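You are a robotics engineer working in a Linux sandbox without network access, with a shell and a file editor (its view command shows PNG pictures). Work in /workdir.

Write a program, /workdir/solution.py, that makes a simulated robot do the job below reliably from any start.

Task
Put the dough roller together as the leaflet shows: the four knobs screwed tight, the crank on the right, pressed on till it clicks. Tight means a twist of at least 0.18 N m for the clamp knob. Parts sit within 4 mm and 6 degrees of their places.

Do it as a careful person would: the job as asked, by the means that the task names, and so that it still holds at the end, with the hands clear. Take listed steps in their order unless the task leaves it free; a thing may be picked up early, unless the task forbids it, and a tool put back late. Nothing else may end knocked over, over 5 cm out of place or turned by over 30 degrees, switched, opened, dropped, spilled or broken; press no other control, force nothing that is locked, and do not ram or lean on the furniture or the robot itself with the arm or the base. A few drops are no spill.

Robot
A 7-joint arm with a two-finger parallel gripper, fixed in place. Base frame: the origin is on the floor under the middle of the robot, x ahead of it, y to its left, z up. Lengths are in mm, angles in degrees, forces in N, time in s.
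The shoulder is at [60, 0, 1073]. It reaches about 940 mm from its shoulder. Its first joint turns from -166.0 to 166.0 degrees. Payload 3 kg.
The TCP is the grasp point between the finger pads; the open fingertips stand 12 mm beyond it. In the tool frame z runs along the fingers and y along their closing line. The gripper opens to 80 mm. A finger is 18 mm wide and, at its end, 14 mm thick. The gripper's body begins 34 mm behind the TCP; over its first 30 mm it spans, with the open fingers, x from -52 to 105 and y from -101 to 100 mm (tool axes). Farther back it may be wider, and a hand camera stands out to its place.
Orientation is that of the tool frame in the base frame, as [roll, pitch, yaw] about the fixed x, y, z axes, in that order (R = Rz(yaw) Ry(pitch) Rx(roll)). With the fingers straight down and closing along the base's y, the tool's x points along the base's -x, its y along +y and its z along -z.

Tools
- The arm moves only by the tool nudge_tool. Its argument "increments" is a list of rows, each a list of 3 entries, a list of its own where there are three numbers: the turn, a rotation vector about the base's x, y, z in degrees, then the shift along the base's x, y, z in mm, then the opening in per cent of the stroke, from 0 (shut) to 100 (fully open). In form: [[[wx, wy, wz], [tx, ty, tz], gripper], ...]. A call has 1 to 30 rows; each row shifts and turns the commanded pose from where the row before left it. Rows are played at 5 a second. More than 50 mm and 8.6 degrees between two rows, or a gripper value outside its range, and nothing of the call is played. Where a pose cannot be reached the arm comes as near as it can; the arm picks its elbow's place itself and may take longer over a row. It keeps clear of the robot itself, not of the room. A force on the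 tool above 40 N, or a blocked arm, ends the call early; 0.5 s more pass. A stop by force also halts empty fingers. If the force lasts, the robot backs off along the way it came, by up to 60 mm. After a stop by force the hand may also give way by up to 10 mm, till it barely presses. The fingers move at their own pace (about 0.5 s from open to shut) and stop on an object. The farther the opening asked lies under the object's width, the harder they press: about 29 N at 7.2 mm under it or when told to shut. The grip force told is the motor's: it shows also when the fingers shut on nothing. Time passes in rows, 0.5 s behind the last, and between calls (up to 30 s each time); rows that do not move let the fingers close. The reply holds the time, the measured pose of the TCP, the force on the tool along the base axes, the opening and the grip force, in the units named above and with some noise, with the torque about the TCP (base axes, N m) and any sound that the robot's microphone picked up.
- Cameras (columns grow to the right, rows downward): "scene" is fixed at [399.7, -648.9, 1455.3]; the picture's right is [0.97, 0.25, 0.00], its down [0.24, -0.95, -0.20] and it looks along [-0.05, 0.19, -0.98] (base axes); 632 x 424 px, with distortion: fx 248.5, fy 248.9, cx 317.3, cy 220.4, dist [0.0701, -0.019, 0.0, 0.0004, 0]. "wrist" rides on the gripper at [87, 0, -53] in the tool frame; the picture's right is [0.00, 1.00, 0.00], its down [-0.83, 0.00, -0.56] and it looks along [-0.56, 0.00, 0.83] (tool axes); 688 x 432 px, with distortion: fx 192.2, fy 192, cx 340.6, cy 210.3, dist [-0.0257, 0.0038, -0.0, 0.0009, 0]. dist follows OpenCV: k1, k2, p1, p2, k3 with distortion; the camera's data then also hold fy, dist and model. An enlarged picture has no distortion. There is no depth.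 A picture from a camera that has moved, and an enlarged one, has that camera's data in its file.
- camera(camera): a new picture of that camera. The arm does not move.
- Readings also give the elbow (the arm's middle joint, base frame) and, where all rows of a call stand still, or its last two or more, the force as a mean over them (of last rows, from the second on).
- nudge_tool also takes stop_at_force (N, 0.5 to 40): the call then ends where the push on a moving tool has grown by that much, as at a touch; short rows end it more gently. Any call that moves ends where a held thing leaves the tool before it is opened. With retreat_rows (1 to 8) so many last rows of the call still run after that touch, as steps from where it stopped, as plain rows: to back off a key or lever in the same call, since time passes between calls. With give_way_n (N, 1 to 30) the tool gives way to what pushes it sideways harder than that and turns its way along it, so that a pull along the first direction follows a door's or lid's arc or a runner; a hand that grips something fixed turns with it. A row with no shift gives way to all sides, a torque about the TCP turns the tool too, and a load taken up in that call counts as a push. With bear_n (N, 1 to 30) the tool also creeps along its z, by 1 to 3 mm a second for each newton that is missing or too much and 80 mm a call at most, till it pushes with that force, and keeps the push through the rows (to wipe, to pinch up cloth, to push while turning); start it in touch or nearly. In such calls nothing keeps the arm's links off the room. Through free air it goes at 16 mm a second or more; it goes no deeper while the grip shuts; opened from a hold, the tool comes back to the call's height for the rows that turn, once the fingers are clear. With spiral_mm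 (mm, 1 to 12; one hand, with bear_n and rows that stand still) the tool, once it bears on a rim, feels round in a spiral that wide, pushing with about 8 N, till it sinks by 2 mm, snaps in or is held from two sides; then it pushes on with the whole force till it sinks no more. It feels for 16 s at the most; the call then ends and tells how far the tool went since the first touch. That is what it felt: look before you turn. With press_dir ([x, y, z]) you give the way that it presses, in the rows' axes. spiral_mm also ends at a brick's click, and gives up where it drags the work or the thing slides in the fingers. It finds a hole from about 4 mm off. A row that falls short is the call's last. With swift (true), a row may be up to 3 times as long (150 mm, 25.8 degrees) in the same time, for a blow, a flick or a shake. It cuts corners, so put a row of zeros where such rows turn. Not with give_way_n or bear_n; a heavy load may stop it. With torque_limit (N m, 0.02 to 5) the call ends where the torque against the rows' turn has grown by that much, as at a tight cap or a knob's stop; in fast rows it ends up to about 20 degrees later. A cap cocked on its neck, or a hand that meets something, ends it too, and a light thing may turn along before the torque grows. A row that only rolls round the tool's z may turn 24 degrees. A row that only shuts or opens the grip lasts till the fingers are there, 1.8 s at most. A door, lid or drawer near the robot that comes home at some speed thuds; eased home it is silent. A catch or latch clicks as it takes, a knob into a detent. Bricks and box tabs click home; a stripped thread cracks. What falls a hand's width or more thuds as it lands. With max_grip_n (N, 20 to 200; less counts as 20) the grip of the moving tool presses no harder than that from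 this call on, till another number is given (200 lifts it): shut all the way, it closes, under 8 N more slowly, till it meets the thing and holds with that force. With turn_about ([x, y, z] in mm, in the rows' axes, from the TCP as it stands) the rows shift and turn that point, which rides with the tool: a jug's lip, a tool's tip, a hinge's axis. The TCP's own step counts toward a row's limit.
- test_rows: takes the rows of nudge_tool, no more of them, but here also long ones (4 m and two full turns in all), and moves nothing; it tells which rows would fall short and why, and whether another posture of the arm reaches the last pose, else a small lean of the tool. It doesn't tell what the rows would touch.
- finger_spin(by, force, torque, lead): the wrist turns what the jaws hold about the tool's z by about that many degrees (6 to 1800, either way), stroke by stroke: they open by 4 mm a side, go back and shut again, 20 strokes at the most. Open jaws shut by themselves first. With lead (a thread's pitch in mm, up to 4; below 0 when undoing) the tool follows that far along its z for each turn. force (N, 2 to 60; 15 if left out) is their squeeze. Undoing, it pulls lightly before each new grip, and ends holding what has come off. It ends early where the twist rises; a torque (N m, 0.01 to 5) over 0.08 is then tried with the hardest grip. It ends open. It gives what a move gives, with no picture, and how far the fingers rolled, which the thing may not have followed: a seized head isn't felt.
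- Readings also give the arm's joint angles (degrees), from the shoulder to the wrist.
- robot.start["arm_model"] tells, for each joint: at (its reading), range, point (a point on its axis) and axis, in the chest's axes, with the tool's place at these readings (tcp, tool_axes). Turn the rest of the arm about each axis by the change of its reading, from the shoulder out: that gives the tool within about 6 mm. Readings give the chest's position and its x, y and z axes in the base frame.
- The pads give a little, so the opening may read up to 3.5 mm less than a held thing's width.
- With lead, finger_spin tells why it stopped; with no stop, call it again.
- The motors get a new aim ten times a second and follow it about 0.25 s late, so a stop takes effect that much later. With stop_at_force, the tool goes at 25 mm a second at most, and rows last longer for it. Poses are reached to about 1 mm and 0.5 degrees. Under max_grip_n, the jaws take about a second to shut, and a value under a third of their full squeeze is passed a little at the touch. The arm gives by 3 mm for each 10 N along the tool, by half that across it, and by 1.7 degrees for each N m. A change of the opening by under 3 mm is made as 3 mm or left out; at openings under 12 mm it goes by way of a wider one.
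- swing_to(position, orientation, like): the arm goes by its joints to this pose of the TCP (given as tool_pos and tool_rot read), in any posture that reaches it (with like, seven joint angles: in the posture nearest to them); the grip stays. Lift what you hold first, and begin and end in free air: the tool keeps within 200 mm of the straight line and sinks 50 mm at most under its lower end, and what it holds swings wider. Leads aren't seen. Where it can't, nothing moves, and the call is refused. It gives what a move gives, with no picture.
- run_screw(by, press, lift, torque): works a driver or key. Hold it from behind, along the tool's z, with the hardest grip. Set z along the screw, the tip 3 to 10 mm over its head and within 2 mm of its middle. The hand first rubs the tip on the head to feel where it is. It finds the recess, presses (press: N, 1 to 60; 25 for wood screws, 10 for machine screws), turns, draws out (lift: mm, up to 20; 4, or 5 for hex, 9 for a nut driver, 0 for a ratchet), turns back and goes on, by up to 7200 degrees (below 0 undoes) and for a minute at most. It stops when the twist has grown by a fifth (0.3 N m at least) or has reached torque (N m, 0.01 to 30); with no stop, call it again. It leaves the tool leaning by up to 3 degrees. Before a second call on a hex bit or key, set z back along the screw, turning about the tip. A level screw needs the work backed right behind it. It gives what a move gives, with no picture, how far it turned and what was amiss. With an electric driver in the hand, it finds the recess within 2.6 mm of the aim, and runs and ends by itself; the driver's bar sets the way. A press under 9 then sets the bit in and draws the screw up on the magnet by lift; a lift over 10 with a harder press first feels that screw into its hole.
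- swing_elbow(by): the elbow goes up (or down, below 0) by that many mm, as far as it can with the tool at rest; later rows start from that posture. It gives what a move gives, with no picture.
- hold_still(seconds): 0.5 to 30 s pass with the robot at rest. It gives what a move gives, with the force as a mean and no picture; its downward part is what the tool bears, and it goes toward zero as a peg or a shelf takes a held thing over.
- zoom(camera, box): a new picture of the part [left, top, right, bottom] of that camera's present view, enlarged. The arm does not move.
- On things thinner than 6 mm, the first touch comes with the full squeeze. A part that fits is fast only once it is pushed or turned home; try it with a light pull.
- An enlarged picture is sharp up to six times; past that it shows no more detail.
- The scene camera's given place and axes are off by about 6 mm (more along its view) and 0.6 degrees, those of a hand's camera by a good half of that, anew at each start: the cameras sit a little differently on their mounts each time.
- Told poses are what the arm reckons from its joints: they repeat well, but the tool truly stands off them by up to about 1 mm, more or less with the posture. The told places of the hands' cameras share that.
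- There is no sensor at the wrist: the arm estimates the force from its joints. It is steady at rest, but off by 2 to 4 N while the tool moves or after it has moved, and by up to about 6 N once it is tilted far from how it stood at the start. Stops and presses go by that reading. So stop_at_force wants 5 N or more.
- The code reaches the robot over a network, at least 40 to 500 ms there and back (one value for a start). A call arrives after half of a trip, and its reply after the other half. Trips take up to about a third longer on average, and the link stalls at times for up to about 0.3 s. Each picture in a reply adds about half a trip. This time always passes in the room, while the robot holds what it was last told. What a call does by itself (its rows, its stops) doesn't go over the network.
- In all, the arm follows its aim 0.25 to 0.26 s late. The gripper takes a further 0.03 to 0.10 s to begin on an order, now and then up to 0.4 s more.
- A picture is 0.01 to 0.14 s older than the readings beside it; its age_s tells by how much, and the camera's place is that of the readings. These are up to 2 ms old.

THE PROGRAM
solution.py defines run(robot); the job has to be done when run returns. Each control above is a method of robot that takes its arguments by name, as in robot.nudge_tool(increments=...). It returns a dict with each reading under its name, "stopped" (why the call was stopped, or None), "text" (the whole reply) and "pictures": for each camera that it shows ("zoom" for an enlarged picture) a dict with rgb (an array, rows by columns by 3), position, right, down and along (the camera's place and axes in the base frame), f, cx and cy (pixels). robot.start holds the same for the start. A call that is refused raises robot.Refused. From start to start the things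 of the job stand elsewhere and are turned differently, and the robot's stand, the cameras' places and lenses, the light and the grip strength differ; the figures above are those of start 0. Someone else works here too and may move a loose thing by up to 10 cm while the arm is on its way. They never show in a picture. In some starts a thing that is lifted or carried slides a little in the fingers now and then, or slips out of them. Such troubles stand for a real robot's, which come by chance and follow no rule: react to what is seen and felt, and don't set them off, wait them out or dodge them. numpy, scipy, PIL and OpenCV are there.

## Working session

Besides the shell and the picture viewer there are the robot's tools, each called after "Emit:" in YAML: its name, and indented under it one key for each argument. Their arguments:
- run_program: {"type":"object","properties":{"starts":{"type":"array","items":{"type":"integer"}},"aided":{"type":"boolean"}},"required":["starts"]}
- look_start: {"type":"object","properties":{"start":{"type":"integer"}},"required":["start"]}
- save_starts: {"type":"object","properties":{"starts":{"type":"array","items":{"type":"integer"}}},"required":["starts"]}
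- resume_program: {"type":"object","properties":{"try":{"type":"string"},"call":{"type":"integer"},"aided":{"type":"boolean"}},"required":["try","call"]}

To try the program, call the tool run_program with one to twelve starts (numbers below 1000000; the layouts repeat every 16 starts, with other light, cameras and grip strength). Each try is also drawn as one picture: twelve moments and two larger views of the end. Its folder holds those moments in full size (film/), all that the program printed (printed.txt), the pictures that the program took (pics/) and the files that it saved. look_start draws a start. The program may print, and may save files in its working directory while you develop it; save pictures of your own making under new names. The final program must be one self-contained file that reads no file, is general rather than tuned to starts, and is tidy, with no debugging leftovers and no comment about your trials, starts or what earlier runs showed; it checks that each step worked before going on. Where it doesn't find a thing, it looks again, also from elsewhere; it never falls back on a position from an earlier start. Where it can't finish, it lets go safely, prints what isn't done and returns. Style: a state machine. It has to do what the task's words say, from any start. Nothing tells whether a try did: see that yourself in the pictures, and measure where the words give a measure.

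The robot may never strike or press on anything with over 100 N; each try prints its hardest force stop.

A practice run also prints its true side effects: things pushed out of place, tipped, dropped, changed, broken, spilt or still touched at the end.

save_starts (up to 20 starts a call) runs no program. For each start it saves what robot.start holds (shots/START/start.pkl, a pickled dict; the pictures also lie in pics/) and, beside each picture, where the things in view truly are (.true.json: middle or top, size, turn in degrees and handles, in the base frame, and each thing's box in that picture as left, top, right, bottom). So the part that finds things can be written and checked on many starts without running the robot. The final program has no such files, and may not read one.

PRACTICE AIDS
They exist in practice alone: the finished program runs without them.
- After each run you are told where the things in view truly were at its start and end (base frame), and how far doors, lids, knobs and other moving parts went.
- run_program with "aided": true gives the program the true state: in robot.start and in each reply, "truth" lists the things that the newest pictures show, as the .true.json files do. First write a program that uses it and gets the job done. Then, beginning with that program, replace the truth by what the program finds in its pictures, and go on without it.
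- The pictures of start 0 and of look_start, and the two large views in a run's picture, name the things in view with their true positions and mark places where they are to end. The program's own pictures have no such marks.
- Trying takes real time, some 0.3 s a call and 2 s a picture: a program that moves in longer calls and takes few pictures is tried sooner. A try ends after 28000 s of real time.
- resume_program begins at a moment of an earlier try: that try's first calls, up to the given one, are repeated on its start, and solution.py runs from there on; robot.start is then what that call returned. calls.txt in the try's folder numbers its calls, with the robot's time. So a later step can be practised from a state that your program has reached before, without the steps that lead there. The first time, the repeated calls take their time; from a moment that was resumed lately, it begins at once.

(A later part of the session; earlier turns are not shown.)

```bash
cd /workdir && ls && wc -l src/* && cat src/e_arm.py
```

```text
build.py
dev
mont.py
pics
runs
shots
solution.py
src
start0
   284 src/a_geometry.py
   300 src/b_parts.py
   183 src/c_vision.py
   137 src/d_search.py
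   213 src/e_arm.py
   254 src/f_scene.py
   236 src/g_plan.py
   177 src/h_pilot.py
   498 src/i_job.py
    75 src/z_debug.py
  2357 total


# --------------------------------------------------------------------------
# The arm
# --------------------------------------------------------------------------

UPPER_ARM, LOWER_ARM = np.array([82.5, 0, 316]), np.array([-82.5, 0, 384])
WRIST_TO_TCP = np.array([-88.0, 0, 207])
STROKE = 80.0
REACH = 1000.0                          # from the middle of the base
TOUCH = 9.0                             # N at which a careful move stops
STILL = (np.zeros(3), np.zeros(3))      # a row that doesn't move


def pointing_down(yaw, tilt=0.0):
    """Tool axes with the camera looking towards yaw; tilt lifts the camera and draws the fingers back."""
    return turn(Z, yaw) @ np.diag([-1.0, 1, -1]) @ turn(Y, tilt)


class Arm:
    def __init__(self, robot):
        self.robot = robot
        model = robot.start["arm_model"]
        self.shoulder = np.add(robot.start["chest position"], model["point"][0])
        self.limits = np.array(model["range"])
        self.lens, self.correction = robot.start["pictures"]["wrist"], np.eye(4)
        self.wait(0.5)
        self.aim, self.opening = self.tool, self.width
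        self.mount = inv(self.tool) @ camera_pose(self.whole_picture("wrist"))

    def take(self, reply):
        self.reply = reply
        self.tool = pose(reply["tool_pos"], Rotation.from_euler("xyz", reply["tool_rot"], degrees=True).as_matrix())
        self.joints, self.width = np.array(reply["joint angles"]), reply["gripper_width"]
        return not reply["stopped"]

    def azimuth(self, p):
        return heading(p - self.shoulder)

    def links(self, q):
        """The forearm and the tool's pose at these joint angles."""
        R = turn(Z, q[0]) @ turn(Y, q[1]) @ turn(Z, q[2])
        wrist = self.shoulder + R @ UPPER_ARM + R @ turn(Y, q[3]) @ LOWER_ARM
        forearm = pose(wrist, R @ turn(Y, q[3]) @ turn(Z, q[4]))
        return Thing(FOREARM, forearm), forearm @ pose(R=turn(Y, q[5])) @ pose(WRIST_TO_TCP, turn(Z, q[6]))

    def postures(self, T):
        """The joint angles that reach a tool pose, one row for each posture, and how awkward each is."""
        q7 = np.radians(np.tile(np.arange(self.limits[6, 0] + 6, self.limits[6, 1] - 5, 2.0), 2))
        branch = np.repeat([1, -1], len(q7) // 2)
        c, s, z6 = np.cos(q7)[:, None], np.sin(q7)[:, None], T[:3, 2]
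        x6, y6 = c * T[:3, 0] - s * T[:3, 1], s * T[:3, 0] + c * T[:3, 1]
        d = T[:3, 3] - WRIST_TO_TCP[2] * z6 - WRIST_TO_TCP[0] * x6 - self.shoulder
        a, b = np.linalg.norm(UPPER_ARM), np.linalg.norm(LOWER_ARM)
        bend = ((d * d).sum(1) - a * a - b * b) / (2 * a * b)
        if bend.min() > 0.98:
            return np.zeros((0, 7)), np.zeros(0)
        q4 = np.arccos(np.clip(bend, -1, 1)) + np.radians(angle_between(UPPER_ARM, LOWER_ARM))
        c, s = np.cos(q4), np.sin(q4)
        vx = c * UPPER_ARM[0] - s * UPPER_ARM[2] + LOWER_ARM[0]
        vz = s * UPPER_ARM[0] + c * UPPER_ARM[2] + LOWER_ARM[2]
        dx, dz = (d * x6).sum(1), d @ z6
        lean = vz / np.hypot(dx, dz)
        q6 = np.arctan2(-dx, dz) + branch * np.arccos(np.clip(lean, -1, 1))
        z4 = np.cos(q6)[:, None] * z6 - np.sin(q6)[:, None] * x6
        x4 = (d - vz[:, None] * z4) / vx[:, None]
        y4 = np.cross(z4, x4)
        q5 = np.arctan2(-(y6 * x4).sum(1), (y6 * y4).sum(1))
        z3 = c[:, None] * z4 - s[:, None] * x4
        ahead = np.where((z3[:, :2] * d[:, :2]).sum(1) >= 0, 1, -1)
        q1, q2 = np.arctan2(ahead * z3[:, 1], ahead * z3[:, 0]), ahead * np.arccos(np.clip(z3[:, 2], -1, 1))
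        y2 = np.c_[-np.sin(q1), np.cos(q1), 0 * q1]
        q3 = np.arctan2((np.cross(y2, y4) * z3).sum(1), (y2 * y4).sum(1))
        q = np.degrees(np.c_[q1, q2, q3, q4, q5, (q6 + np.pi / 2) % (2 * np.pi) - np.pi / 2, q7])
        room = np.minimum(q - self.limits[:, 0], self.limits[:, 1] - q)
        room[:, 3] = np.minimum(room[:, 3], q[:, 3] - 33)
        cost = (np.clip(1 - room / 25, 0, None) ** 2).sum(1) * 3 + (q[:, 2] / 70) ** 2 + (q[:, 4] / 120) ** 2
        possible = (bend <= 0.98) & (np.abs(lean) <= 1) & (room.min(1) >= 5) & (y4[:, 2] ** 2 <= 0.6)
        return q[possible], cost[possible]

    def posture(self, T, near=None):
        """The easiest of the postures, or the nearest to a given one, and its cost; (None, inf) if there is none."""
        q, cost = self.postures(T)
        if not len(q):
            return None, np.inf
        best = np.argmin(cost if near is None else cost + (((q - near) / 12) ** 2).sum(1))
        return q[best], cost[best]

    def wait(self, seconds):
        self.take(self.robot.hold_still(seconds=seconds))

    def play(self, steps, **options):
        """Plays rows of (turn, shift); true if nothing stopped them."""
        stroke = float(np.clip(self.opening / STROKE * 100, 0, 100))
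        rows = [[list(map(float, spin)), list(map(float, shift)), stroke] for spin, shift in steps]
        done = self.take(self.robot.nudge_tool(increments=rows, **options))
        start = self.aim
        for spin, shift in steps:
            self.aim = moved(self.aim, np.r_[shift, np.radians(spin)])
        way = self.aim[:3, 3] - start[:3, 3]
        if not done and "row's line" in self.reply["stopped"] and way.any():
            got = (self.tool[:3, 3] - start[:3, 3]) @ way / (way @ way)
            self.aim = moved(start, got * difference(self.aim, start))
        elif not done or options.keys() & {"give_way_n", "bear_n"}:
            self.aim = self.tool
        return done

    def line(self, T, step=40.0, rest=1, **options):
        """Goes straight to T, by so many mm a row."""
        d = difference(T, self.aim)
        shift, spin = d[:3], np.degrees(d[3:])
        count = int(np.clip(np.ceil(max(np.linalg.norm(shift) / step, np.linalg.norm(spin) / 7)), 1, 30 - rest))
        return self.play([(spin / count, shift / count)] * count + [STILL] * rest, **options)

    def arc(self, point, axis, degrees):
        """Turns the tool about a line."""
        count = int(np.ceil(abs(degrees) / 7.5))
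        way = [about(point, turn(axis, angle)) @ self.aim for angle in np.linspace(0, degrees, count + 1)]
        return self.play([(axis * degrees / count, (b - a)[:3, 3]) for a, b in zip(way, way[1:])] + [STILL])

    def relax(self, along=(1, 1, 1)):
        """Stops pushing, by aiming at where the tool is."""
        self.line(shifted(self.aim, (self.tool - self.aim)[:3, 3] * along))

    def glide(self, T, force, step=4.0):
        """Goes straight to T until a touch; after the first third it makes up for how far it has strayed sideways."""
        way = T[:3, 3] - self.aim[:3, 3]
        if np.linalg.norm(way) > 6:
            if not self.line(shifted(T, -0.65 * way), step, stop_at_force=force):
                return False
            error = self.aim[:3, 3] - self.tool[:3, 3]
            log("  strayed", error, apart(self.aim, self.tool)[1])  # dbg
            T = shifted(T, np.clip(error - unit(way) * (error @ unit(way)), -1, 1))
        return self.line(T, step, stop_at_force=force)

    def feel_round(self, way):
        """Bears lightly on what stands in the way and slides about in a spiral; true as soon as the tool goes on."""
        start = self.tool
        centre = shifted(self.aim, ((start - self.aim)[:3, 3] @ way + 1.6) * way)
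        for radius in 0.73 * np.sqrt(np.arange(25)):
            free = self.line(shifted(centre, radius * turn(way, 280 * radius) @ across(way)), rest=0)
            log("    feel", (self.aim - centre)[:3, 3], (self.tool - centre)[:3, 3], self.reply["contact_force"])  # dbg
            if not free or (self.tool - start)[:3, 3] @ way > 0.9:
                break
        self.relax()
        return (self.tool - start)[:3, 3] @ way > 0.9

    def feed(self, way, T, step=5.0):
        """Goes along a way until it is level with T, and feels its way past what catches it."""
        for _ in range(5):
            self.line(shifted(self.aim, (T - self.aim)[:3, 3] @ way * way), step, stop_at_force=TOUCH + 2)
            log("  fed", (T - self.tool)[:3, 3] @ way, self.reply["contact_force"], self.reply["stopped"])  # dbg
            if (T - self.tool)[:3, 3] @ way < 4 or not self.feel_round(way):
                break

    def swing(self, T, q):
        """Goes to T by the joints; where that is refused, along the same way in shorter swings."""
        def go(T, q):
            angles = Rotation.from_matrix(T[:3, :3]).as_euler("xyz", degrees=True)
            done = self.take(self.robot.swing_to(position=T[:3, 3].tolist(), orientation=angles.tolist(),
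                                                 like=q.tolist()))
            self.aim = T if done else self.tool
            if np.abs(q - self.joints).max() > 8: log("  OFF POSTURE", q, self.joints)  # dbg
            return done

        try:
            return go(T, q)
        except self.robot.Refused:
            import sys; log("swing refused", sys.exc_info()[1], self.joints, q)  # dbg
            way = self.joint_path(self.joints, q, 60)[1:-1]
            return all(go(self.links(between)[1], between) for between in way) and go(T, q)

    @staticmethod
    def joint_path(start, end, step):
        span = np.abs((end - start) * (2, 2, 2, 2, 1, 1, 0.7)).max()
        return np.linspace(start, end, int(span / step) + 2)

    def grip(self, opening):
        self.opening = min(opening, STROKE)
        self.play([STILL] * 2)

    def spin(self, **order):
        done = self.take(self.robot.finger_spin(**order))
        self.aim, self.opening = self.tool, self.width
        return done

    def heard(self, *sounds):
        return any(sound in line for line in self.reply["text"].splitlines() if line.startswith("heard")
                   for sound in sounds)

    def whole_picture(self, camera):
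        rows, columns = self.robot.start["pictures"][camera]["rgb"].shape[:2]
        return self.robot.zoom(camera=camera, box=[0, 0, columns, rows])["pictures"]["zoom"]

    def look(self, P=None, margin=12.0, held=()):
        """An enlarged picture from the hand's camera that takes in the points P."""
        size = np.array(self.lens["rgb"].shape[1::-1])
        lo, hi = 0 * size, size
        if P is not None:
            q = apply(inv(self.tool @ self.mount @ self.correction), P)
            depth = np.maximum(q[:, 2:], 20)
            uv = self.lens["f"] * q[:, :2] / depth
            uv *= 1 + self.lens["dist"][0] * np.minimum((uv ** 2).sum(1, keepdims=True) / self.lens["f"] ** 2, 4)
            uv += (self.lens["cx"], self.lens["cy"])
            pad = margin * self.lens["f"] / depth
            lo, hi = np.clip((uv - pad).min(0), 0, size), np.clip((uv + pad).max(0), 0, size)
        half = size / 2 * np.clip(((hi - lo) / size).max(), 1 / 6, 1)
        centre = np.clip((lo + hi) / 2, half, size - half)
        box = np.clip(np.round(np.r_[centre - half, centre + half]), 0, np.r_[size, size])
        picture = self.robot.zoom(camera="wrist", box=box.astype(int).tolist())["pictures"]["zoom"]
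        tool = camera_pose(picture) @ inv(self.mount)
        riders = [Thing(make_hand(round(self.width)), np.eye(4)), *held]
        return View(picture, self.correction, tool, [Thing(shape, tool @ T) for shape, T in riders])
```

```bash
cd /workdir && cat src/h_pilot.py
```

```text
# --------------------------------------------------------------------------
# Moving about the table
# --------------------------------------------------------------------------

CRUISES = (170, 210, 260, 320, 400, 120, 70)    # how high over the table the hand and its load may pass, by preference


class Setback(Exception):
    """A step didn't work."""


class Pilot:
    """Moves the hand and its load without touching anything, and looks at things."""

    def __init__(self, arm, scene):
        self.arm, self.scene, self.plan = arm, scene, Planner(arm, scene)
        self.held, self.width = None, 0.0       # the load in the tool's axes, and how wide it is where it is held
        self.lost = None                        # where a part that has gone astray was last known to be
        self.visited = []                       # vantages taken for the present part

    def load(self):
        return [self.held] if self.held else []

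    def riders(self, T, q=None):
        """What moves with the tool, if that stands at T and the joints at q."""
        things = [hand_at(T, self.arm.width)] + [Thing(shape, T @ inside) for shape, inside in self.load()]
        return things if q is None else things + [self.arm.links(q)[0]]

    def is_free(self, T):
        q = self.arm.posture(T)[0]
        return q is not None and self.plan.room(self.riders(T, q), AMPLE_ROOM) > 12

    def holding(self):
        return self.arm.width > max(self.width - 6, self.width / 6)

    def check_load(self):
        if self.held and not self.holding():
            self.lost, self.held = self.riders(self.arm.tool)[1], None
            raise Setback(f"the {self.lost.shape.name} has slipped out of the fingers")

    def ensure(self, done):
        """To be called on each move through free air."""
        self.check_load()
        if not done:
            raise Setback(f"a move was stopped: {self.arm.reply['stopped']}")

    def route(self, way, cruises):
        """The freest swing to above the first pose of a way: its room, its start and end, and the joints there."""
        arm, T, routes = self.arm, way[0], [(0, None, None, None)]
        goal = self.plan.posture(*way, present=arm.joints if apart(T, arm.tool)[1] < 6 else None)[1]
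        hang = max(U[2, 3] - min(map(lowest, self.riders(U))) for U in (arm.tool, T))
        for cruise in cruises if goal is not None else ():
            height = self.scene.level + cruise + hang
            start, end = (shifted(U, max(0, height - U[2, 3]) * Z) for U in (arm.tool, T))
            first = arm.posture(start, arm.joints)[0] if height > arm.tool[2, 3] else arm.joints
            last = arm.posture(end, goal)[0]
            if first is not None and last is not None:
                room = AMPLE_ROOM
                for q in arm.joint_path(first, last, 5):
                    room = self.plan.room(self.riders(arm.links(q)[1], q), room)
                routes.append((room, start, end, last))
                if room >= AMPLE_ROOM:
                    break
        return max(routes, key=lambda route: route[0])

    def swing_over(self, way, least, cruises=CRUISES):
        """Swings to above the first pose of a way; false if no route leaves the least room asked."""
        room, start, end, q = self.route(way, cruises)
        log("  route room", room, "to", way[0], *(("up", start[2, 3] - self.arm.tool[2, 3], "down", end[2, 3] - way[0][2, 3]) if room else ()))  # dbg
        if room < least:
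            return False
        if start[2, 3] > self.arm.tool[2, 3] + 1:
            self.ensure(self.arm.line(start, step=25.0, rest=0))
        self.ensure(self.arm.swing(end, q))
        return True

    def travel(self, *way, cruises=CRUISES):
        """Goes to the first pose of a way, the last stretch gently, and arrives in a posture that suits them all."""
        arm, T = self.arm, way[0]
        if np.any(np.greater(apart(T, arm.tool), (30, 6))) and not self.swing_over(way, 20, cruises):
            yaw = arm.azimuth(T[:3, 3])
            detour = pose(np.r_[arm.shoulder[:2], self.scene.level + 480] + 480 * turn(Z, yaw) @ X, pointing_down(yaw))
            self.swing_over([detour], 8)
            if not self.swing_over(way, 8):
                raise Setback("there is no free way")
        self.ensure(arm.line(T, step=10.0, stop_at_force=15))

    def back_off(self, far=APPROACH):
        """Draws the hand out of a tight place by the freest way."""
        T = self.arm.tool
        way = max((-T[:3, 2], Z, unit(Z - T[:3, 2])), key=lambda way: round(
            self.plan.room([thing for mm in (8, 16, 28, 45) for thing in self.riders(shifted(T, mm * way))], 3.0)))
        self.ensure(self.arm.line(shifted(T, far * way), step=10.0, rest=0))

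    def get_clear(self):
        if self.plan.room(self.riders(self.arm.tool), AMPLE_ROOM) < AMPLE_ROOM:
            self.back_off()

    def look(self, thing, margin):
        return self.arm.look(corners(thing), margin, self.load())

    def look_round(self, thing, distance, margin):
        """Two views of a thing from different sides."""
        views = []
        for T in self.plan.vantages(thing, distance, self.riders, self.visited):
            self.travel(T)
            self.visited.append(T)
            views.append(self.look(thing, margin))
        if not views:
            raise Setback(f"there is no view of the {thing.shape.name}")
        return views

    def station(self, aside, tilt):
        """Goes high above the table, so many mm to the side of the frame; gives the line that it overlooks."""
        arm, ahead = self.arm, self.scene.frame[:3, 3] - self.arm.shoulder
        radius = np.linalg.norm(ahead[:2])
        yaw = heading(ahead) + np.degrees(aside / radius)
        R, out = pointing_down(yaw, tilt), turn(Z, yaw) @ X
        under = np.r_[arm.shoulder[:2], self.scene.level] + radius * out
        places = [pose(under + mm * out + 390 * Z - R @ arm.mount[:3, 3], R) for mm in (30, -10, -50, -100, -160)]
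        self.travel(next(filter(self.is_free, places), places[-1]))
        return under + np.outer((-200, 360), out)

    def overview(self, asides):
        """Views of the whole table, from the nearer end to the other."""
        if np.cross(self.scene.frame[:3, 3] - self.arm.shoulder, self.arm.tool[:3, 3] - self.arm.shoulder)[2] > 0:
            asides = asides[::-1]
        return [self.arm.look(self.station(aside, 10), 0, self.load()) for aside in asides]

    def circle_frame(self):
        """Views of the frame from all round."""
        frame, views = self.scene.machine()[0], []
        for yaw, tilt in ((90, 15), (90, -20), (0, -25), (-90, -20), (-90, 15)):
            T = self.plan.view_pose(frame.pose[:3, 3] + 50 * Z, yaw, tilt, 280)
            if self.is_free(T):
                self.travel(T)
                views.append(self.look(frame, 30))
        return views

    def watch_frame(self, views):
        """Keeps track of the frame; if it has been moved, finds it again and calls that a setback."""
        scene = self.scene
        if not scene.follow_frame(views):
            for view in views: shot("moved", view, scene.machine())  # dbg
            views = []
            for aside in (-150, 150):
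                self.station(aside, 10)
                views.append(self.look(scene.machine()[0], 100))
            scene.follow_frame(views, scene.seek_frame(views))
            for view in views: shot("refind", view, scene.machine())  # dbg
            raise Setback("the frame isn't where it was")

    def measure_load(self, view):
        """Finds how the part sits in the fingers; it may have slid or turned between them."""
        shape, tool = self.held.shape, view.tool
        (x, y, z), tcp, T = tool[:3, :3].T, tool[:3, 3], tool @ self.held.pose
        wobble = 4 if shape is CRANK else 0.8
        stiffness = stiffness_of((3, 0.5, 3, wobble, 7, wobble), tool[:3, :3], tcp - T[:3, 3])
        view.cover, others = view.cover[:1], self.scene.standing()
        slid = [shifted(about(tcp, turn(y, angle)) @ T, slide) for angle in (0, -7, 7, -15, 15)
                for slide in (0 * z, 5 * z, -4 * x, 4 * x)]
        same, other = (appraise(shape, starts, [view], stiffness, others, least=0.15) for starts in (slid[:1], slid))
        thing, support = other if other.support.share > same.support.share + 0.04 else same
        log("  in hand", same.support, other.support, "moved", difference(inv(tool) @ thing.pose, self.held.pose) * np.repeat((1, 57.3), 3), "w", self.arm.width, truly(thing))  # dbg
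        view.cover.append(thing)
        if support.share < 0.25:
            shot("hand", view, [thing])  # dbg
            raise Setback(f"the {shape.name} isn't seen in the fingers")
        phase = heading(thing.pose[:3, :3].T @ T[:3, 0]) if shape is KNOB else 0
        self.held = Thing(shape, inv(tool) @ thing.pose @ pose(R=turn(Z, phase)))

    def let_go(self):
        self.arm.grip(self.width + 8)
        part, self.held = self.riders(self.arm.tool)[1], None
        return part
```

```bash
cd /workdir && cat src/i_job.py
```

```text
# --------------------------------------------------------------------------
# The job
# --------------------------------------------------------------------------

CLICK_FORCE = 30.0
# N m asked of a knob, spin by spin: always more than the 0.18 that it needs, but less and less if the fingers slip
TWISTS = (0.26, 0.26, 0.23, 0.23, 0.22, 0.21, 0.21, 0.21)
THREAD_PITCH = 1.25
MAX_SETBACKS, MAX_REGRIPS, MAX_REWORKS = 16, 10, 3      # for one part
STATIONS = (-340, -170, 0, 170, 340)


class Job:
    """A state machine. Each state does one step, checks it and returns the next state, or raises a Setback."""

    def __init__(self, robot):
        self.arm = Arm(robot)
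        self.scene = self.pilot = self.plan = None
        self.surveyed = False
        self.shape = None           # the kind of part that is to be fitted next
        self.part = None            # the one that was chosen
        self.grasp = self.insertion = None
        self.views = []             # of the chosen part
        self.tried = []             # poses of parts and of the tool at the attempts so far
        self.unchecked = False      # whether the last part on the frame has yet to be found in its place
        self.tight = False          # whether it has been tightened, if it is a knob
        self.slack = 0              # knobs that are on their studs, but weren't found to be down and tight
        self.setbacks = self.regrips = self.reworks = 0

    def run(self):
        state = self.find_frame
        while state:
            log("STATE", state.__name__, self.arm.reply["t"], cpu())  # dbg
            keep(self, state)  # dbg
            try:
                state = state()
            except Exception as trouble:
                trace(trouble)  # dbg
                state = None if state == self.give_up else self.retry(self.recover, trouble)
        print(self.report())

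    def retry(self, state, reason):
        print(f"Setback: {reason}")
        log("SETBACK", reason)  # dbg
        self.setbacks += 1
        return state if self.setbacks < MAX_SETBACKS else self.give_up

    def report(self):
        if not self.scene:
            return "Not done: the frame wasn't found."
        fitted = Counter(thing.shape for thing in self.scene.fitted[:-1 if self.unchecked else None])
        left = [f"fitting {len(joint.seats) - fitted[shape]} x {shape.name}"
                for shape, joint in JOINTS.items() if fitted[shape] < len(joint.seats)]
        if self.slack:
            left.append(f"tightening {self.slack} x knob")
        return f"Not done: {', '.join(left)}." if left else "The dough roller is assembled."

    # ---- finding things

    def find_frame(self):
        """Looks down at where the scene camera suggests the frame, else along an arc around the robot."""
        arm = self.arm
        levels = arm.shoulder[2] + np.arange(-420, -170, 40)
        spots = [s.thing.pose[:3, 3] for s in sight_frame(View(arm.whole_picture("scene")), levels)[:2]]
        spots += [arm.shoulder + 540 * turn(Z, arm.azimuth(arm.tool[:3, 3]) + angle) @ X
                  for angle in (0, 40, 80, -40, -80)]
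        height = max(arm.tool[2, 3], arm.shoulder[2])
        for spot in spots:
            T = pose((*spot[:2], height), pointing_down(arm.azimuth(spot), 15))
            q = arm.posture(T)[0]
            if q is not None and arm.swing(T, q):
                view = arm.look()
                for frame, support in sight_frame(view, levels)[:1]:
                    log("frame", frame.pose, support, truly(frame))  # dbg
                    if support.share > 0.4:
                        self.scene = Scene(frame.pose, table_colour([view], frame.pose))
                        self.pilot = Pilot(arm, self.scene)
                        self.plan = self.pilot.plan
                        return self.survey
        self.setbacks += 4
        return self.retry(self.find_frame, "the frame isn't to be seen")

    def survey(self):
        """Finds the leaflet, measures the frame and the camera's mount, and then finds the parts."""
        arm, scene, pilot = self.arm, self.scene, self.pilot
        for aside in (0, 170, -170):
            pilot.station(aside, -25)
            scene.find_large(LEAFLET, [arm.look()])
            if LEAFLET in scene.around:
                break
        far, near = pilot.overview(STATIONS), pilot.circle_frame()
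        frame, correction = rough_calibration(near, scene.frame, scene.table)
        support, frame, correction = best_calibration(near, far, [(frame, arm.correction @ correction),
                                                                  (scene.frame, np.eye(4))])
        log("calibrated", frame, correction, support, truly(Thing(FRAME, frame)))  # dbg
        if support.share < 0.72 - 0.02 * self.setbacks or support.views < 2:
            self.setbacks += 3
            return self.retry(self.find_frame, "the frame can't be measured")
        scene.frame, scene.table, arm.correction = frame, table_colour(near, frame), correction
        scene.review(far)
        scene.find_large(BOARD, far)
        for k, view in enumerate(far): shot("far", view, scene.everything())  # dbg
        self.surveyed, self.setbacks = True, 0
        return self.next_step

    def next_step(self):
        self.shape = next((shape for shape in JOINTS if self.scene.free_seats(shape)), None)
        if not self.shape:
            return self.finish
        return self.choose if self.candidates() and not self.pilot.lost else self.search

    def candidates(self):
        """The loose parts of the kind needed; one that is up on the frame has to come off first."""
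        parts = [thing for thing in self.scene.loose if thing.shape is self.shape]
        return [thing for thing in parts if self.scene.on_frame(thing)] or parts

    def search(self):
        """Looks where the part was last known to be, then over the whole table, then around the larger things."""
        scene, pilot = self.scene, self.pilot
        looks = [lambda: pilot.overview(STATIONS), pilot.circle_frame,
                 *(functools.partial(pilot.look_round, scene.around[shape], 300, 60)
                   for shape in (BOARD, CRADLE) if shape in scene.around),
                 lambda: pilot.overview((-560, -450, -255, -85, 85, 255, 450, 560))]
        if pilot.lost:
            below = Thing(pilot.lost.shape, shifted(pilot.lost.pose, (scene.level - lowest(pilot.lost)) * Z))
            looks.insert(0, lambda: pilot.look_round(below, 300, 130))
        pilot.lost = None
        for count, look in enumerate(looks):
            views = look()
            scene.review(views)
            for view in views: shot("search", view, scene.everything())  # dbg
            if self.candidates() and (count or scene.missing(self.shape) <= 0):
                return self.choose
        self.setbacks += 3
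        raise Setback(f"no {self.shape.name} is to be seen")

    def choose(self):
        """Takes a close look at the freest part of the kind needed, and plans how to take it."""
        scene, plan = self.scene, self.plan

        def promise(thing):
            attempts = sum(np.linalg.norm(T[:3, 3] - middle(thing)) < 45 for T in self.tried)
            return gap(thing, scene.standing(thing), 30.0) - 40 * attempts

        rough = max(self.candidates(), key=promise)
        self.tried.append(rough.pose)
        try:
            self.views = self.pilot.look_round(rough, 210, 55)
        except Setback:
            scene.forget(rough)
            raise
        scene.review(self.views)
        for view in self.views: shot("near", view, scene.everything())  # dbg
        self.part = min(self.candidates(), key=lambda t: np.linalg.norm(middle(t) - middle(rough)), default=None)
        if not self.part or np.linalg.norm(middle(self.part) - middle(rough)) > 25:
            self.pilot.lost = rough if scene.missing(self.shape) > 0 else None
            raise Setback(f"the {self.shape.name} isn't where it was seen")
        if self.shape is DRIVE and collar(self.part.pose, self.views, scene.standing()) <= 0 and self.setbacks < 5:
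            raise Setback("the drive roller's collar isn't to be seen")
        self.grasp = plan.grasp(self.part, plan.insertion, self.tried)[1]
        if not self.grasp and self.regrips < MAX_REGRIPS:
            self.grasp = plan.grasp(self.part, plan.easing, self.tried)[1]
        if not self.grasp:
            raise Setback(f"there is no way to take the {self.shape.name}")
        log("  grasp", self.grasp.grip.tool, self.grasp.grip.width, self.grasp.opening)  # dbg
        return self.pick

    # ---- taking a part

    def pick(self):
        arm, scene, pilot = self.arm, self.scene, self.pilot
        (shape, seen), (grip, opening) = self.part, self.grasp
        arm.grip(opening)
        pilot.travel(drawn_back(seen @ grip.tool, APPROACH), seen @ grip.tool)
        view, others = pilot.look(self.part, 15), scene.standing(self.part)
        now, support = appraise(shape, [seen], [view], stiffness_of((2, 2, 1, 2, 2, 3)), others, least=0.15)
        log("  last look", support, apart(now.pose, seen), truly(self.part), arm.joints)  # dbg
        shot("last", view, [self.part])  # dbg
        if support.share < 0.3 or np.linalg.norm(middle(now) - middle(self.part)) > 3:
            self.tried.append(seen @ grip.tool)
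            self.lose_sight(f"the {shape.name} has moved")
        T = fit(shape, seen, [view, *self.views], stiffness_of((1, 1, 1, 1, 1, 1)), others, (1.2, 0.8)) @ grip.tool
        pilot.ensure(arm.line(drawn_back(T, 30), step=10.0, rest=0, stop_at_force=15))
        arm.glide(T, TOUCH)
        off = apply(inv(T), arm.tool[:3, 3])
        if np.linalg.norm(off) > 3:
            self.tried.append(T)
            self.lose_sight(f"the fingers met something at the {shape.name}")
        arm.grip(0)
        log("  gripped", off, arm.width, "of", grip.width)  # dbg
        if not -4 < arm.width - grip.width < 2.5:
            arm.grip(opening)
            self.tried.append(T)
            self.lose_sight(f"the fingers didn't close on the {shape.name}")
        scene.forget(self.part)
        pilot.held, pilot.width = Thing(shape, shifted(inv(grip.tool), -off * (1, 0, 1))), grip.width
        return self.lift

    def lose_sight(self, reason):
        """Calls it a setback that the chosen part isn't as it was seen."""
        self.pilot.lost = self.part
        raise Setback(reason)

    def lift(self):
        arm, pilot = self.arm, self.pilot
        start = arm.aim
        self.tried.append(start)
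        if not arm.line(shifted(start, 20 * Z), step=5.0, rest=0, stop_at_force=20):
            pilot.check_load()
            arm.relax()
            self.scene.loose.append(pilot.let_go())
            self.setbacks += 4
            raise Setback(f"the {self.shape.name} doesn't come free")
        pilot.ensure(arm.line(shifted(start, 75 * Z), step=15.0))
        stress(self)  # dbg
        return self.carry

    def carry(self):
        """Sees how the part sits in the fingers, brings it above its place and sees that the frame is there."""
        arm, scene, pilot, plan = self.arm, self.scene, self.pilot, self.plan
        view = pilot.look(pilot.riders(arm.tool)[1], 15)
        pilot.measure_load(view)
        shot("held", view, view.cover[1:])  # dbg
        self.insertion = plan.insertion(pilot.held, pilot.width)[1]
        if not self.insertion:
            return self.put_down
        log("  insertion", *self.insertion)  # dbg
        T = plan.tool_for(self.insertion.seat, pilot.held, JOINTS[self.shape].mouth + STANDOFF)
        above = scene.level + STUD_TOP + 40 - min(map(lowest, pilot.riders(T)))
        pilot.travel(shifted(T, above * Z), T, self.insertion.end)
        pilot.watch_frame([pilot.look(scene.machine()[0], 10)])
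        return self.align

    def put_down(self):
        """Puts the part down in a free place, so that it can be taken in another way."""
        arm, pilot = self.arm, self.pilot
        self.regrips += 1
        for _ in range(2):
            T = self.plan.resting(pilot.held, pilot.width, self.part.pose)[1]
            if T is None:
                raise Setback(f"there is no place to put the {self.shape.name} down")
            pilot.travel(shifted(T, 35 * Z), T, cruises=sorted(CRUISES))
            before = pilot.held
            pilot.measure_load(pilot.look(pilot.riders(arm.tool)[1], 15))
            if apart(pilot.held.pose, before.pose)[1] < 4:
                break
        spare = self.plan.room([hand_at(T, pilot.width + 8)], 6.0) - 1
        arm.line(shifted(T, -spare * Z), step=2.0, stop_at_force=6)
        pilot.check_load()
        self.scene.loose.append(pilot.let_go())
        pilot.back_off()
        return self.next_step

    # ---- fitting it

    def align(self):
        """Lines the part up with its place, looking at it until it stays still in the fingers."""
        arm, pilot, plan = self.arm, self.pilot, self.plan
        out = JOINTS[self.shape].mouth + STANDOFF
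        for _ in range(5):
            pilot.travel(self.tool_at(out), self.insertion.end)
            view = pilot.look(pilot.riders(arm.tool)[1], 25)
            pilot.measure_load(view)
            shot("align", view, [*self.scene.machine(), view.cover[1]])  # dbg
            self.insertion = plan.insertion(pilot.held, pilot.width, self.insertion.seat)[1]
            if not self.insertion:
                raise Setback(f"the {self.shape.name} has turned in the fingers")
            mm, degrees = apart(self.tool_at(out), arm.tool)
            if mm < 2.5 and degrees < 3:
                pilot.ensure(arm.line(self.tool_at(out), rest=0))
                return {DRIVE: self.lay_in, PLAIN: self.lay_in, KNOB: self.start_thread}.get(self.shape, self.slide_on)
        raise Setback(f"the {self.shape.name} doesn't stay still in the fingers")

    def tool_at(self, out):
        return self.plan.tool_for(self.insertion.seat, self.pilot.held, out)

    def way_out(self):
        return self.scene.frame[:3, :3] @ JOINTS[self.shape].way

    def how_far_out(self):
        return (self.arm.tool - self.tool_at(0))[:3, 3] @ self.way_out()

    def lay_in(self):
        """Lays a roller into its bearings."""
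        arm, pilot, joint = self.arm, self.pilot, JOINTS[self.shape]
        if arm.glide(self.tool_at(joint.mouth - 8), TOUCH, step=2.0):
            arm.line(shifted(arm.aim, (-1.5 - self.how_far_out()) * Z), step=5.0, stop_at_force=TOUCH + 3)
        pilot.check_load()
        log("  down", self.how_far_out(), arm.reply["contact_force"], arm.reply["stopped"])  # dbg
        if self.how_far_out() > 3.5:
            return self.withdraw(f"the {self.shape.name} didn't sink into its bearings")
        return self.release

    def slide_on(self):
        """Slides a block down its studs as far as the fingers have room, or the crank over the shaft's end."""
        arm, joint = self.arm, JOINTS[self.shape]
        arm.glide(self.tool_at(joint.mouth - 4), TOUCH, step=2.0)
        log("  entered", self.how_far_out() - joint.mouth, arm.reply["contact_force"], arm.reply["stopped"])  # dbg
        if self.shape is CRANK:
            arm.feed(-self.way_out(), self.tool_at(joint.mouth - 9), step=2.0)
        else:
            arm.feed(-Z, self.tool_at(self.insertion.depth - 1.5))
        self.pilot.check_load()
        if self.how_far_out() > joint.mouth - 4.5:
            return self.withdraw(f"the {self.shape.name} didn't slide on")
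        return self.click_on if self.shape is CRANK else self.release

    def withdraw(self, reason):
        """Takes the part back out of its place and calls that a setback; if it holds fast, lets it be."""
        self.arm.relax()
        far = JOINTS[self.shape].mouth + STANDOFF - self.how_far_out()
        if self.arm.line(shifted(self.arm.aim, far * self.way_out()), step=2.0, stop_at_force=14):
            raise Setback(reason)
        self.pilot.check_load()
        return self.release

    def start_thread(self):
        """Presses the knob lightly onto its stud, turns it, and tries with a light pull whether it has caught."""
        arm, pilot, joint = self.arm, self.pilot, JOINTS[KNOB]
        arm.glide(self.tool_at(joint.mouth - 3), 25, step=1.0)
        log("  pressed", self.how_far_out() - joint.mouth, (arm.tool - arm.aim)[:3, 3], arm.reply["contact_force"], arm.reply["stopped"])  # dbg
        arm.relax((1, 1, 0))
        pilot.ensure(arm.arc(middle(pilot.riders(arm.tool)[1]), Z, -joint.twist))
        pressed = arm.tool
        log("  turned", self.how_far_out() - joint.mouth, (arm.tool - arm.aim)[:3, 3], arm.reply["contact_force"])  # dbg
        pilot.ensure(arm.line(shifted(arm.aim, (pressed - arm.aim)[:3, 3] + 3 * Z), step=1.0, rest=2))
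        log("  pulled", (arm.tool - pressed)[2, 3], arm.reply["contact_force"])  # dbg
        if arm.tool[2, 3] - pressed[2, 3] > 1.3:
            return self.withdraw("the knob didn't catch the thread")
        return self.release

    def click_on(self):
        arm, way = self.arm, self.way_out()
        for _ in range(12):
            free = arm.line(shifted(arm.aim, -2 * way), step=1.0, stop_at_force=CLICK_FORCE)
            log("  push", self.how_far_out(), np.dot(arm.reply["contact_force"], way), arm.reply["stopped"], arm.heard("snap", "click"))  # dbg
            if arm.heard("snap", "click"):
                return self.release
            self.pilot.check_load()
            if not free or np.dot(arm.reply["contact_force"], way) > CLICK_FORCE:
                break
        return self.withdraw("the crank didn't click")

    def release(self):
        self.arm.relax()
        self.leave_on_frame(self.pilot.let_go())
        if self.shape is KNOB:
            return self.tighten
        self.pilot.back_off()
        return self.check

    def leave_on_frame(self, part):
        self.scene.fitted.append(Thing(part.shape, inv(self.scene.frame) @ part.pose))
        self.unchecked, self.tight = True, False

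    def tighten(self):
        """Takes the knob squarely from above and screws it down until the twist is reached twice."""
        arm, scene, pilot = self.arm, self.scene, self.pilot
        low = apply(scene.frame, self.insertion.seat[:3, 3] + 6 * Z)
        point = low + max(0, scene.fitted[-1].pose[2, 3] - self.insertion.seat[2, 3]) * Z
        T = min((pose(point, pointing_down(heading(-arm.tool[:3, 0]) + yaw)) for yaw in range(0, 360, 30)),
                key=lambda T: self.plan.effort(T) + apart(T, arm.tool)[1] / 20)
        if np.any(np.greater(apart(T, arm.tool), (5, 6))):
            pilot.get_clear()
            arm.grip(38)
            pilot.travel(drawn_back(T, 40))
        if not arm.glide(T, TOUCH):
            raise Setback("the fingers met something at the knob")
        if QUICK and len(scene.free_seats(KNOB)) < 3: pilot.back_off(); return self.done  # dbg
        reached = 0
        for twist in TWISTS:
            arm.spin(by=90 if reached else 1800, force=20, torque=twist, lead=THREAD_PITCH)
            log("  spun", arm.reply.get("fingers rolled"), arm.tool[:3, 3] - low, arm.reply["stopped"])  # dbg
            reached = reached + 1 if "twist" in (arm.reply["stopped"] or "") else 0
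            if reached == 2:
                break
            pilot.ensure(arm.line(pose((*low[:2], max(low[2], arm.tool[2, 3])), arm.tool[:3, :3])))
        self.tight = reached == 2
        pilot.ensure(arm.line(drawn_back(arm.tool, 45), step=15.0, rest=0))
        return self.check

    def examine(self, seat, views):
        """Finds the last part at or near its seat: the sighting, its offset in the frame's axes and its slant."""
        scene, shape = self.scene, self.shape
        if shape is CRANK:
            starts = [pose(seat[:3, 3], R) for R in rolls(X, seat[:3, :3], 6)]
        elif shape in ROLLERS:
            starts = [seat] + [shifted(seat, (0, y, 6)) for y in (-14, -7, 7, 14)]
        else:
            starts = [shifted(seat, out * Z) for out in np.arange(0, JOINTS[shape].mouth + 3, 3.5)]
        stiffness = stiffness_of((2, 2, 3, 5 if shape is CRANK else 3, 2, 2), scene.frame[:3, :3])
        others = scene.machine()[:-1] + scene.loose
        sighting = appraise(shape, [scene.frame @ T for T in starts], views, stiffness, others, least=0.2)
        T, axis = inv(scene.frame) @ sighting.thing.pose, X if shape in ROLLERS else Z
        log("  examined", shape.name, sighting.support, T[:3, 3] - seat[:3, 3], angle_between(T[:3, :3] @ axis, seat[:3, :3] @ axis), truly(sighting.thing))  # dbg
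        for view in views: shot("check", view, [*others, sighting.thing])  # dbg
        return sighting, T[:3, 3] - seat[:3, 3], angle_between(T[:3, :3] @ axis, seat[:3, :3] @ axis)

    def check(self):
        """Looks whether the part sits in its place; if not, it is worked home or looked at from elsewhere."""
        scene, pilot, shape, seat = self.scene, self.pilot, self.shape, self.insertion.seat
        views = pilot.look_round(scene.machine()[-1], 210, 50)
        pilot.watch_frame(views)
        (part, support), off, slant = self.examine(seat, views)
        seen = support.share > 0.35
        if seen:
            scene.fitted[-1] = Thing(shape, inv(scene.frame) @ part.pose)
        home = np.all(np.abs(off) < (3.5, 2.5, 4 if shape in (TALL, TOP) else 3)) and slant < 5
        if home and support.share > 0.5 and (self.tight or shape is not KNOB):
            return self.done
        on_studs = seen and shape in (TALL, TOP, KNOB) and np.linalg.norm(off[:2]) < 4
        if self.reworks < (MAX_REWORKS if on_studs else 1):
            self.reworks += 1
            remedy = self.tighten if shape is KNOB else self.press
            return self.retry(remedy if on_studs else self.check, f"the {shape.name} isn't home")
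        if shape is KNOB and (seen or self.tight):      # on its thread it can't be lifted off
            self.slack += 1
            return self.done
        part = scene.machine()[-1]
        scene.fitted.pop()
        self.insertion, self.unchecked, self.reworks = None, False, 0
        if not seen:
            pilot.lost = part
            raise Setback(f"the {shape.name} isn't in its place")
        scene.loose.append(part)
        raise Setback(f"the {shape.name} sits badly")

    def done(self):
        """Notes that the part is in its place."""
        if self.shape is not CRANK:
            self.scene.fitted[-1] = Thing(self.shape, self.insertion.seat)
        self.insertion, self.unchecked = None, False
        self.setbacks = self.regrips = self.reworks = 0
        self.tried, self.pilot.visited = [], []
        return self.next_step

    def press(self):
        """Works a block that sticks on the studs home with the shut fingertips."""
        arm, scene, pilot = self.arm, self.scene, self.pilot
        seat = self.insertion.seat[:3, 3]
        tip = apply(scene.frame, seat + (4 * np.sign(seat[0]), 0, self.shape.bounds[1, 2] + 12))
        T = min((pose(tip, pointing_down(heading(scene.frame[:3, 1]) + yaw)) for yaw in (0, 180)),
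                key=self.plan.effort)
        above = scene.fitted[-1].pose[2, 3] - seat[2] + 15
        arm.grip(0)
        pilot.travel(shifted(T, above * Z))
        arm.feed(-Z, shifted(T, -1.5 * Z))
        pilot.ensure(arm.line(shifted(arm.aim, 45 * Z), step=10.0, rest=0))
        return self.check

    # ---- the end, good or bad

    def recover(self):
        """Gets clear after a setback and takes the work up again."""
        arm, pilot = self.arm, self.pilot
        if not self.surveyed:
            return self.find_frame
        arm.relax()
        if pilot.held and pilot.holding():
            pilot.ensure(arm.line(shifted(arm.tool, 15 * Z), step=5.0, stop_at_force=20))
            return self.put_down if self.setbacks % 5 == 0 else self.carry
        pilot.check_load()
        if pilot.lost and self.insertion and self.left_at_seat(pilot.lost):
            self.leave_on_frame(pilot.lost)
            pilot.lost = None
        pilot.get_clear()
        return self.check if self.unchecked else self.next_step

    def left_at_seat(self, part):
        """Whether a part left the fingers so near its seat that it may have landed there."""
        off = (inv(self.scene.frame) @ part.pose - self.insertion.seat)[:3, 3]
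        return part.shape is not CRANK and np.linalg.norm(off[:2]) < 8 and not self.unchecked

    def finish(self):
        self.pilot.station(0, 10)
        return None

    def give_up(self):
        """Puts down what it holds, in a free place or else right where it is, and takes the hand away."""
        arm, pilot = self.arm, self.pilot
        if pilot:
            arm.relax()
            if pilot.held and pilot.holding():
                    self.put_down()
            if pilot.held and pilot.holding():
                arm.line(shifted(arm.aim, (self.scene.level - arm.aim[2, 3]) * Z), step=15.0, stop_at_force=6)
                pilot.let_go()
            pilot.held = None
            pilot.get_clear()
            pilot.station(0, 10)
        return None


def run(robot):
    Job(robot).run()
```

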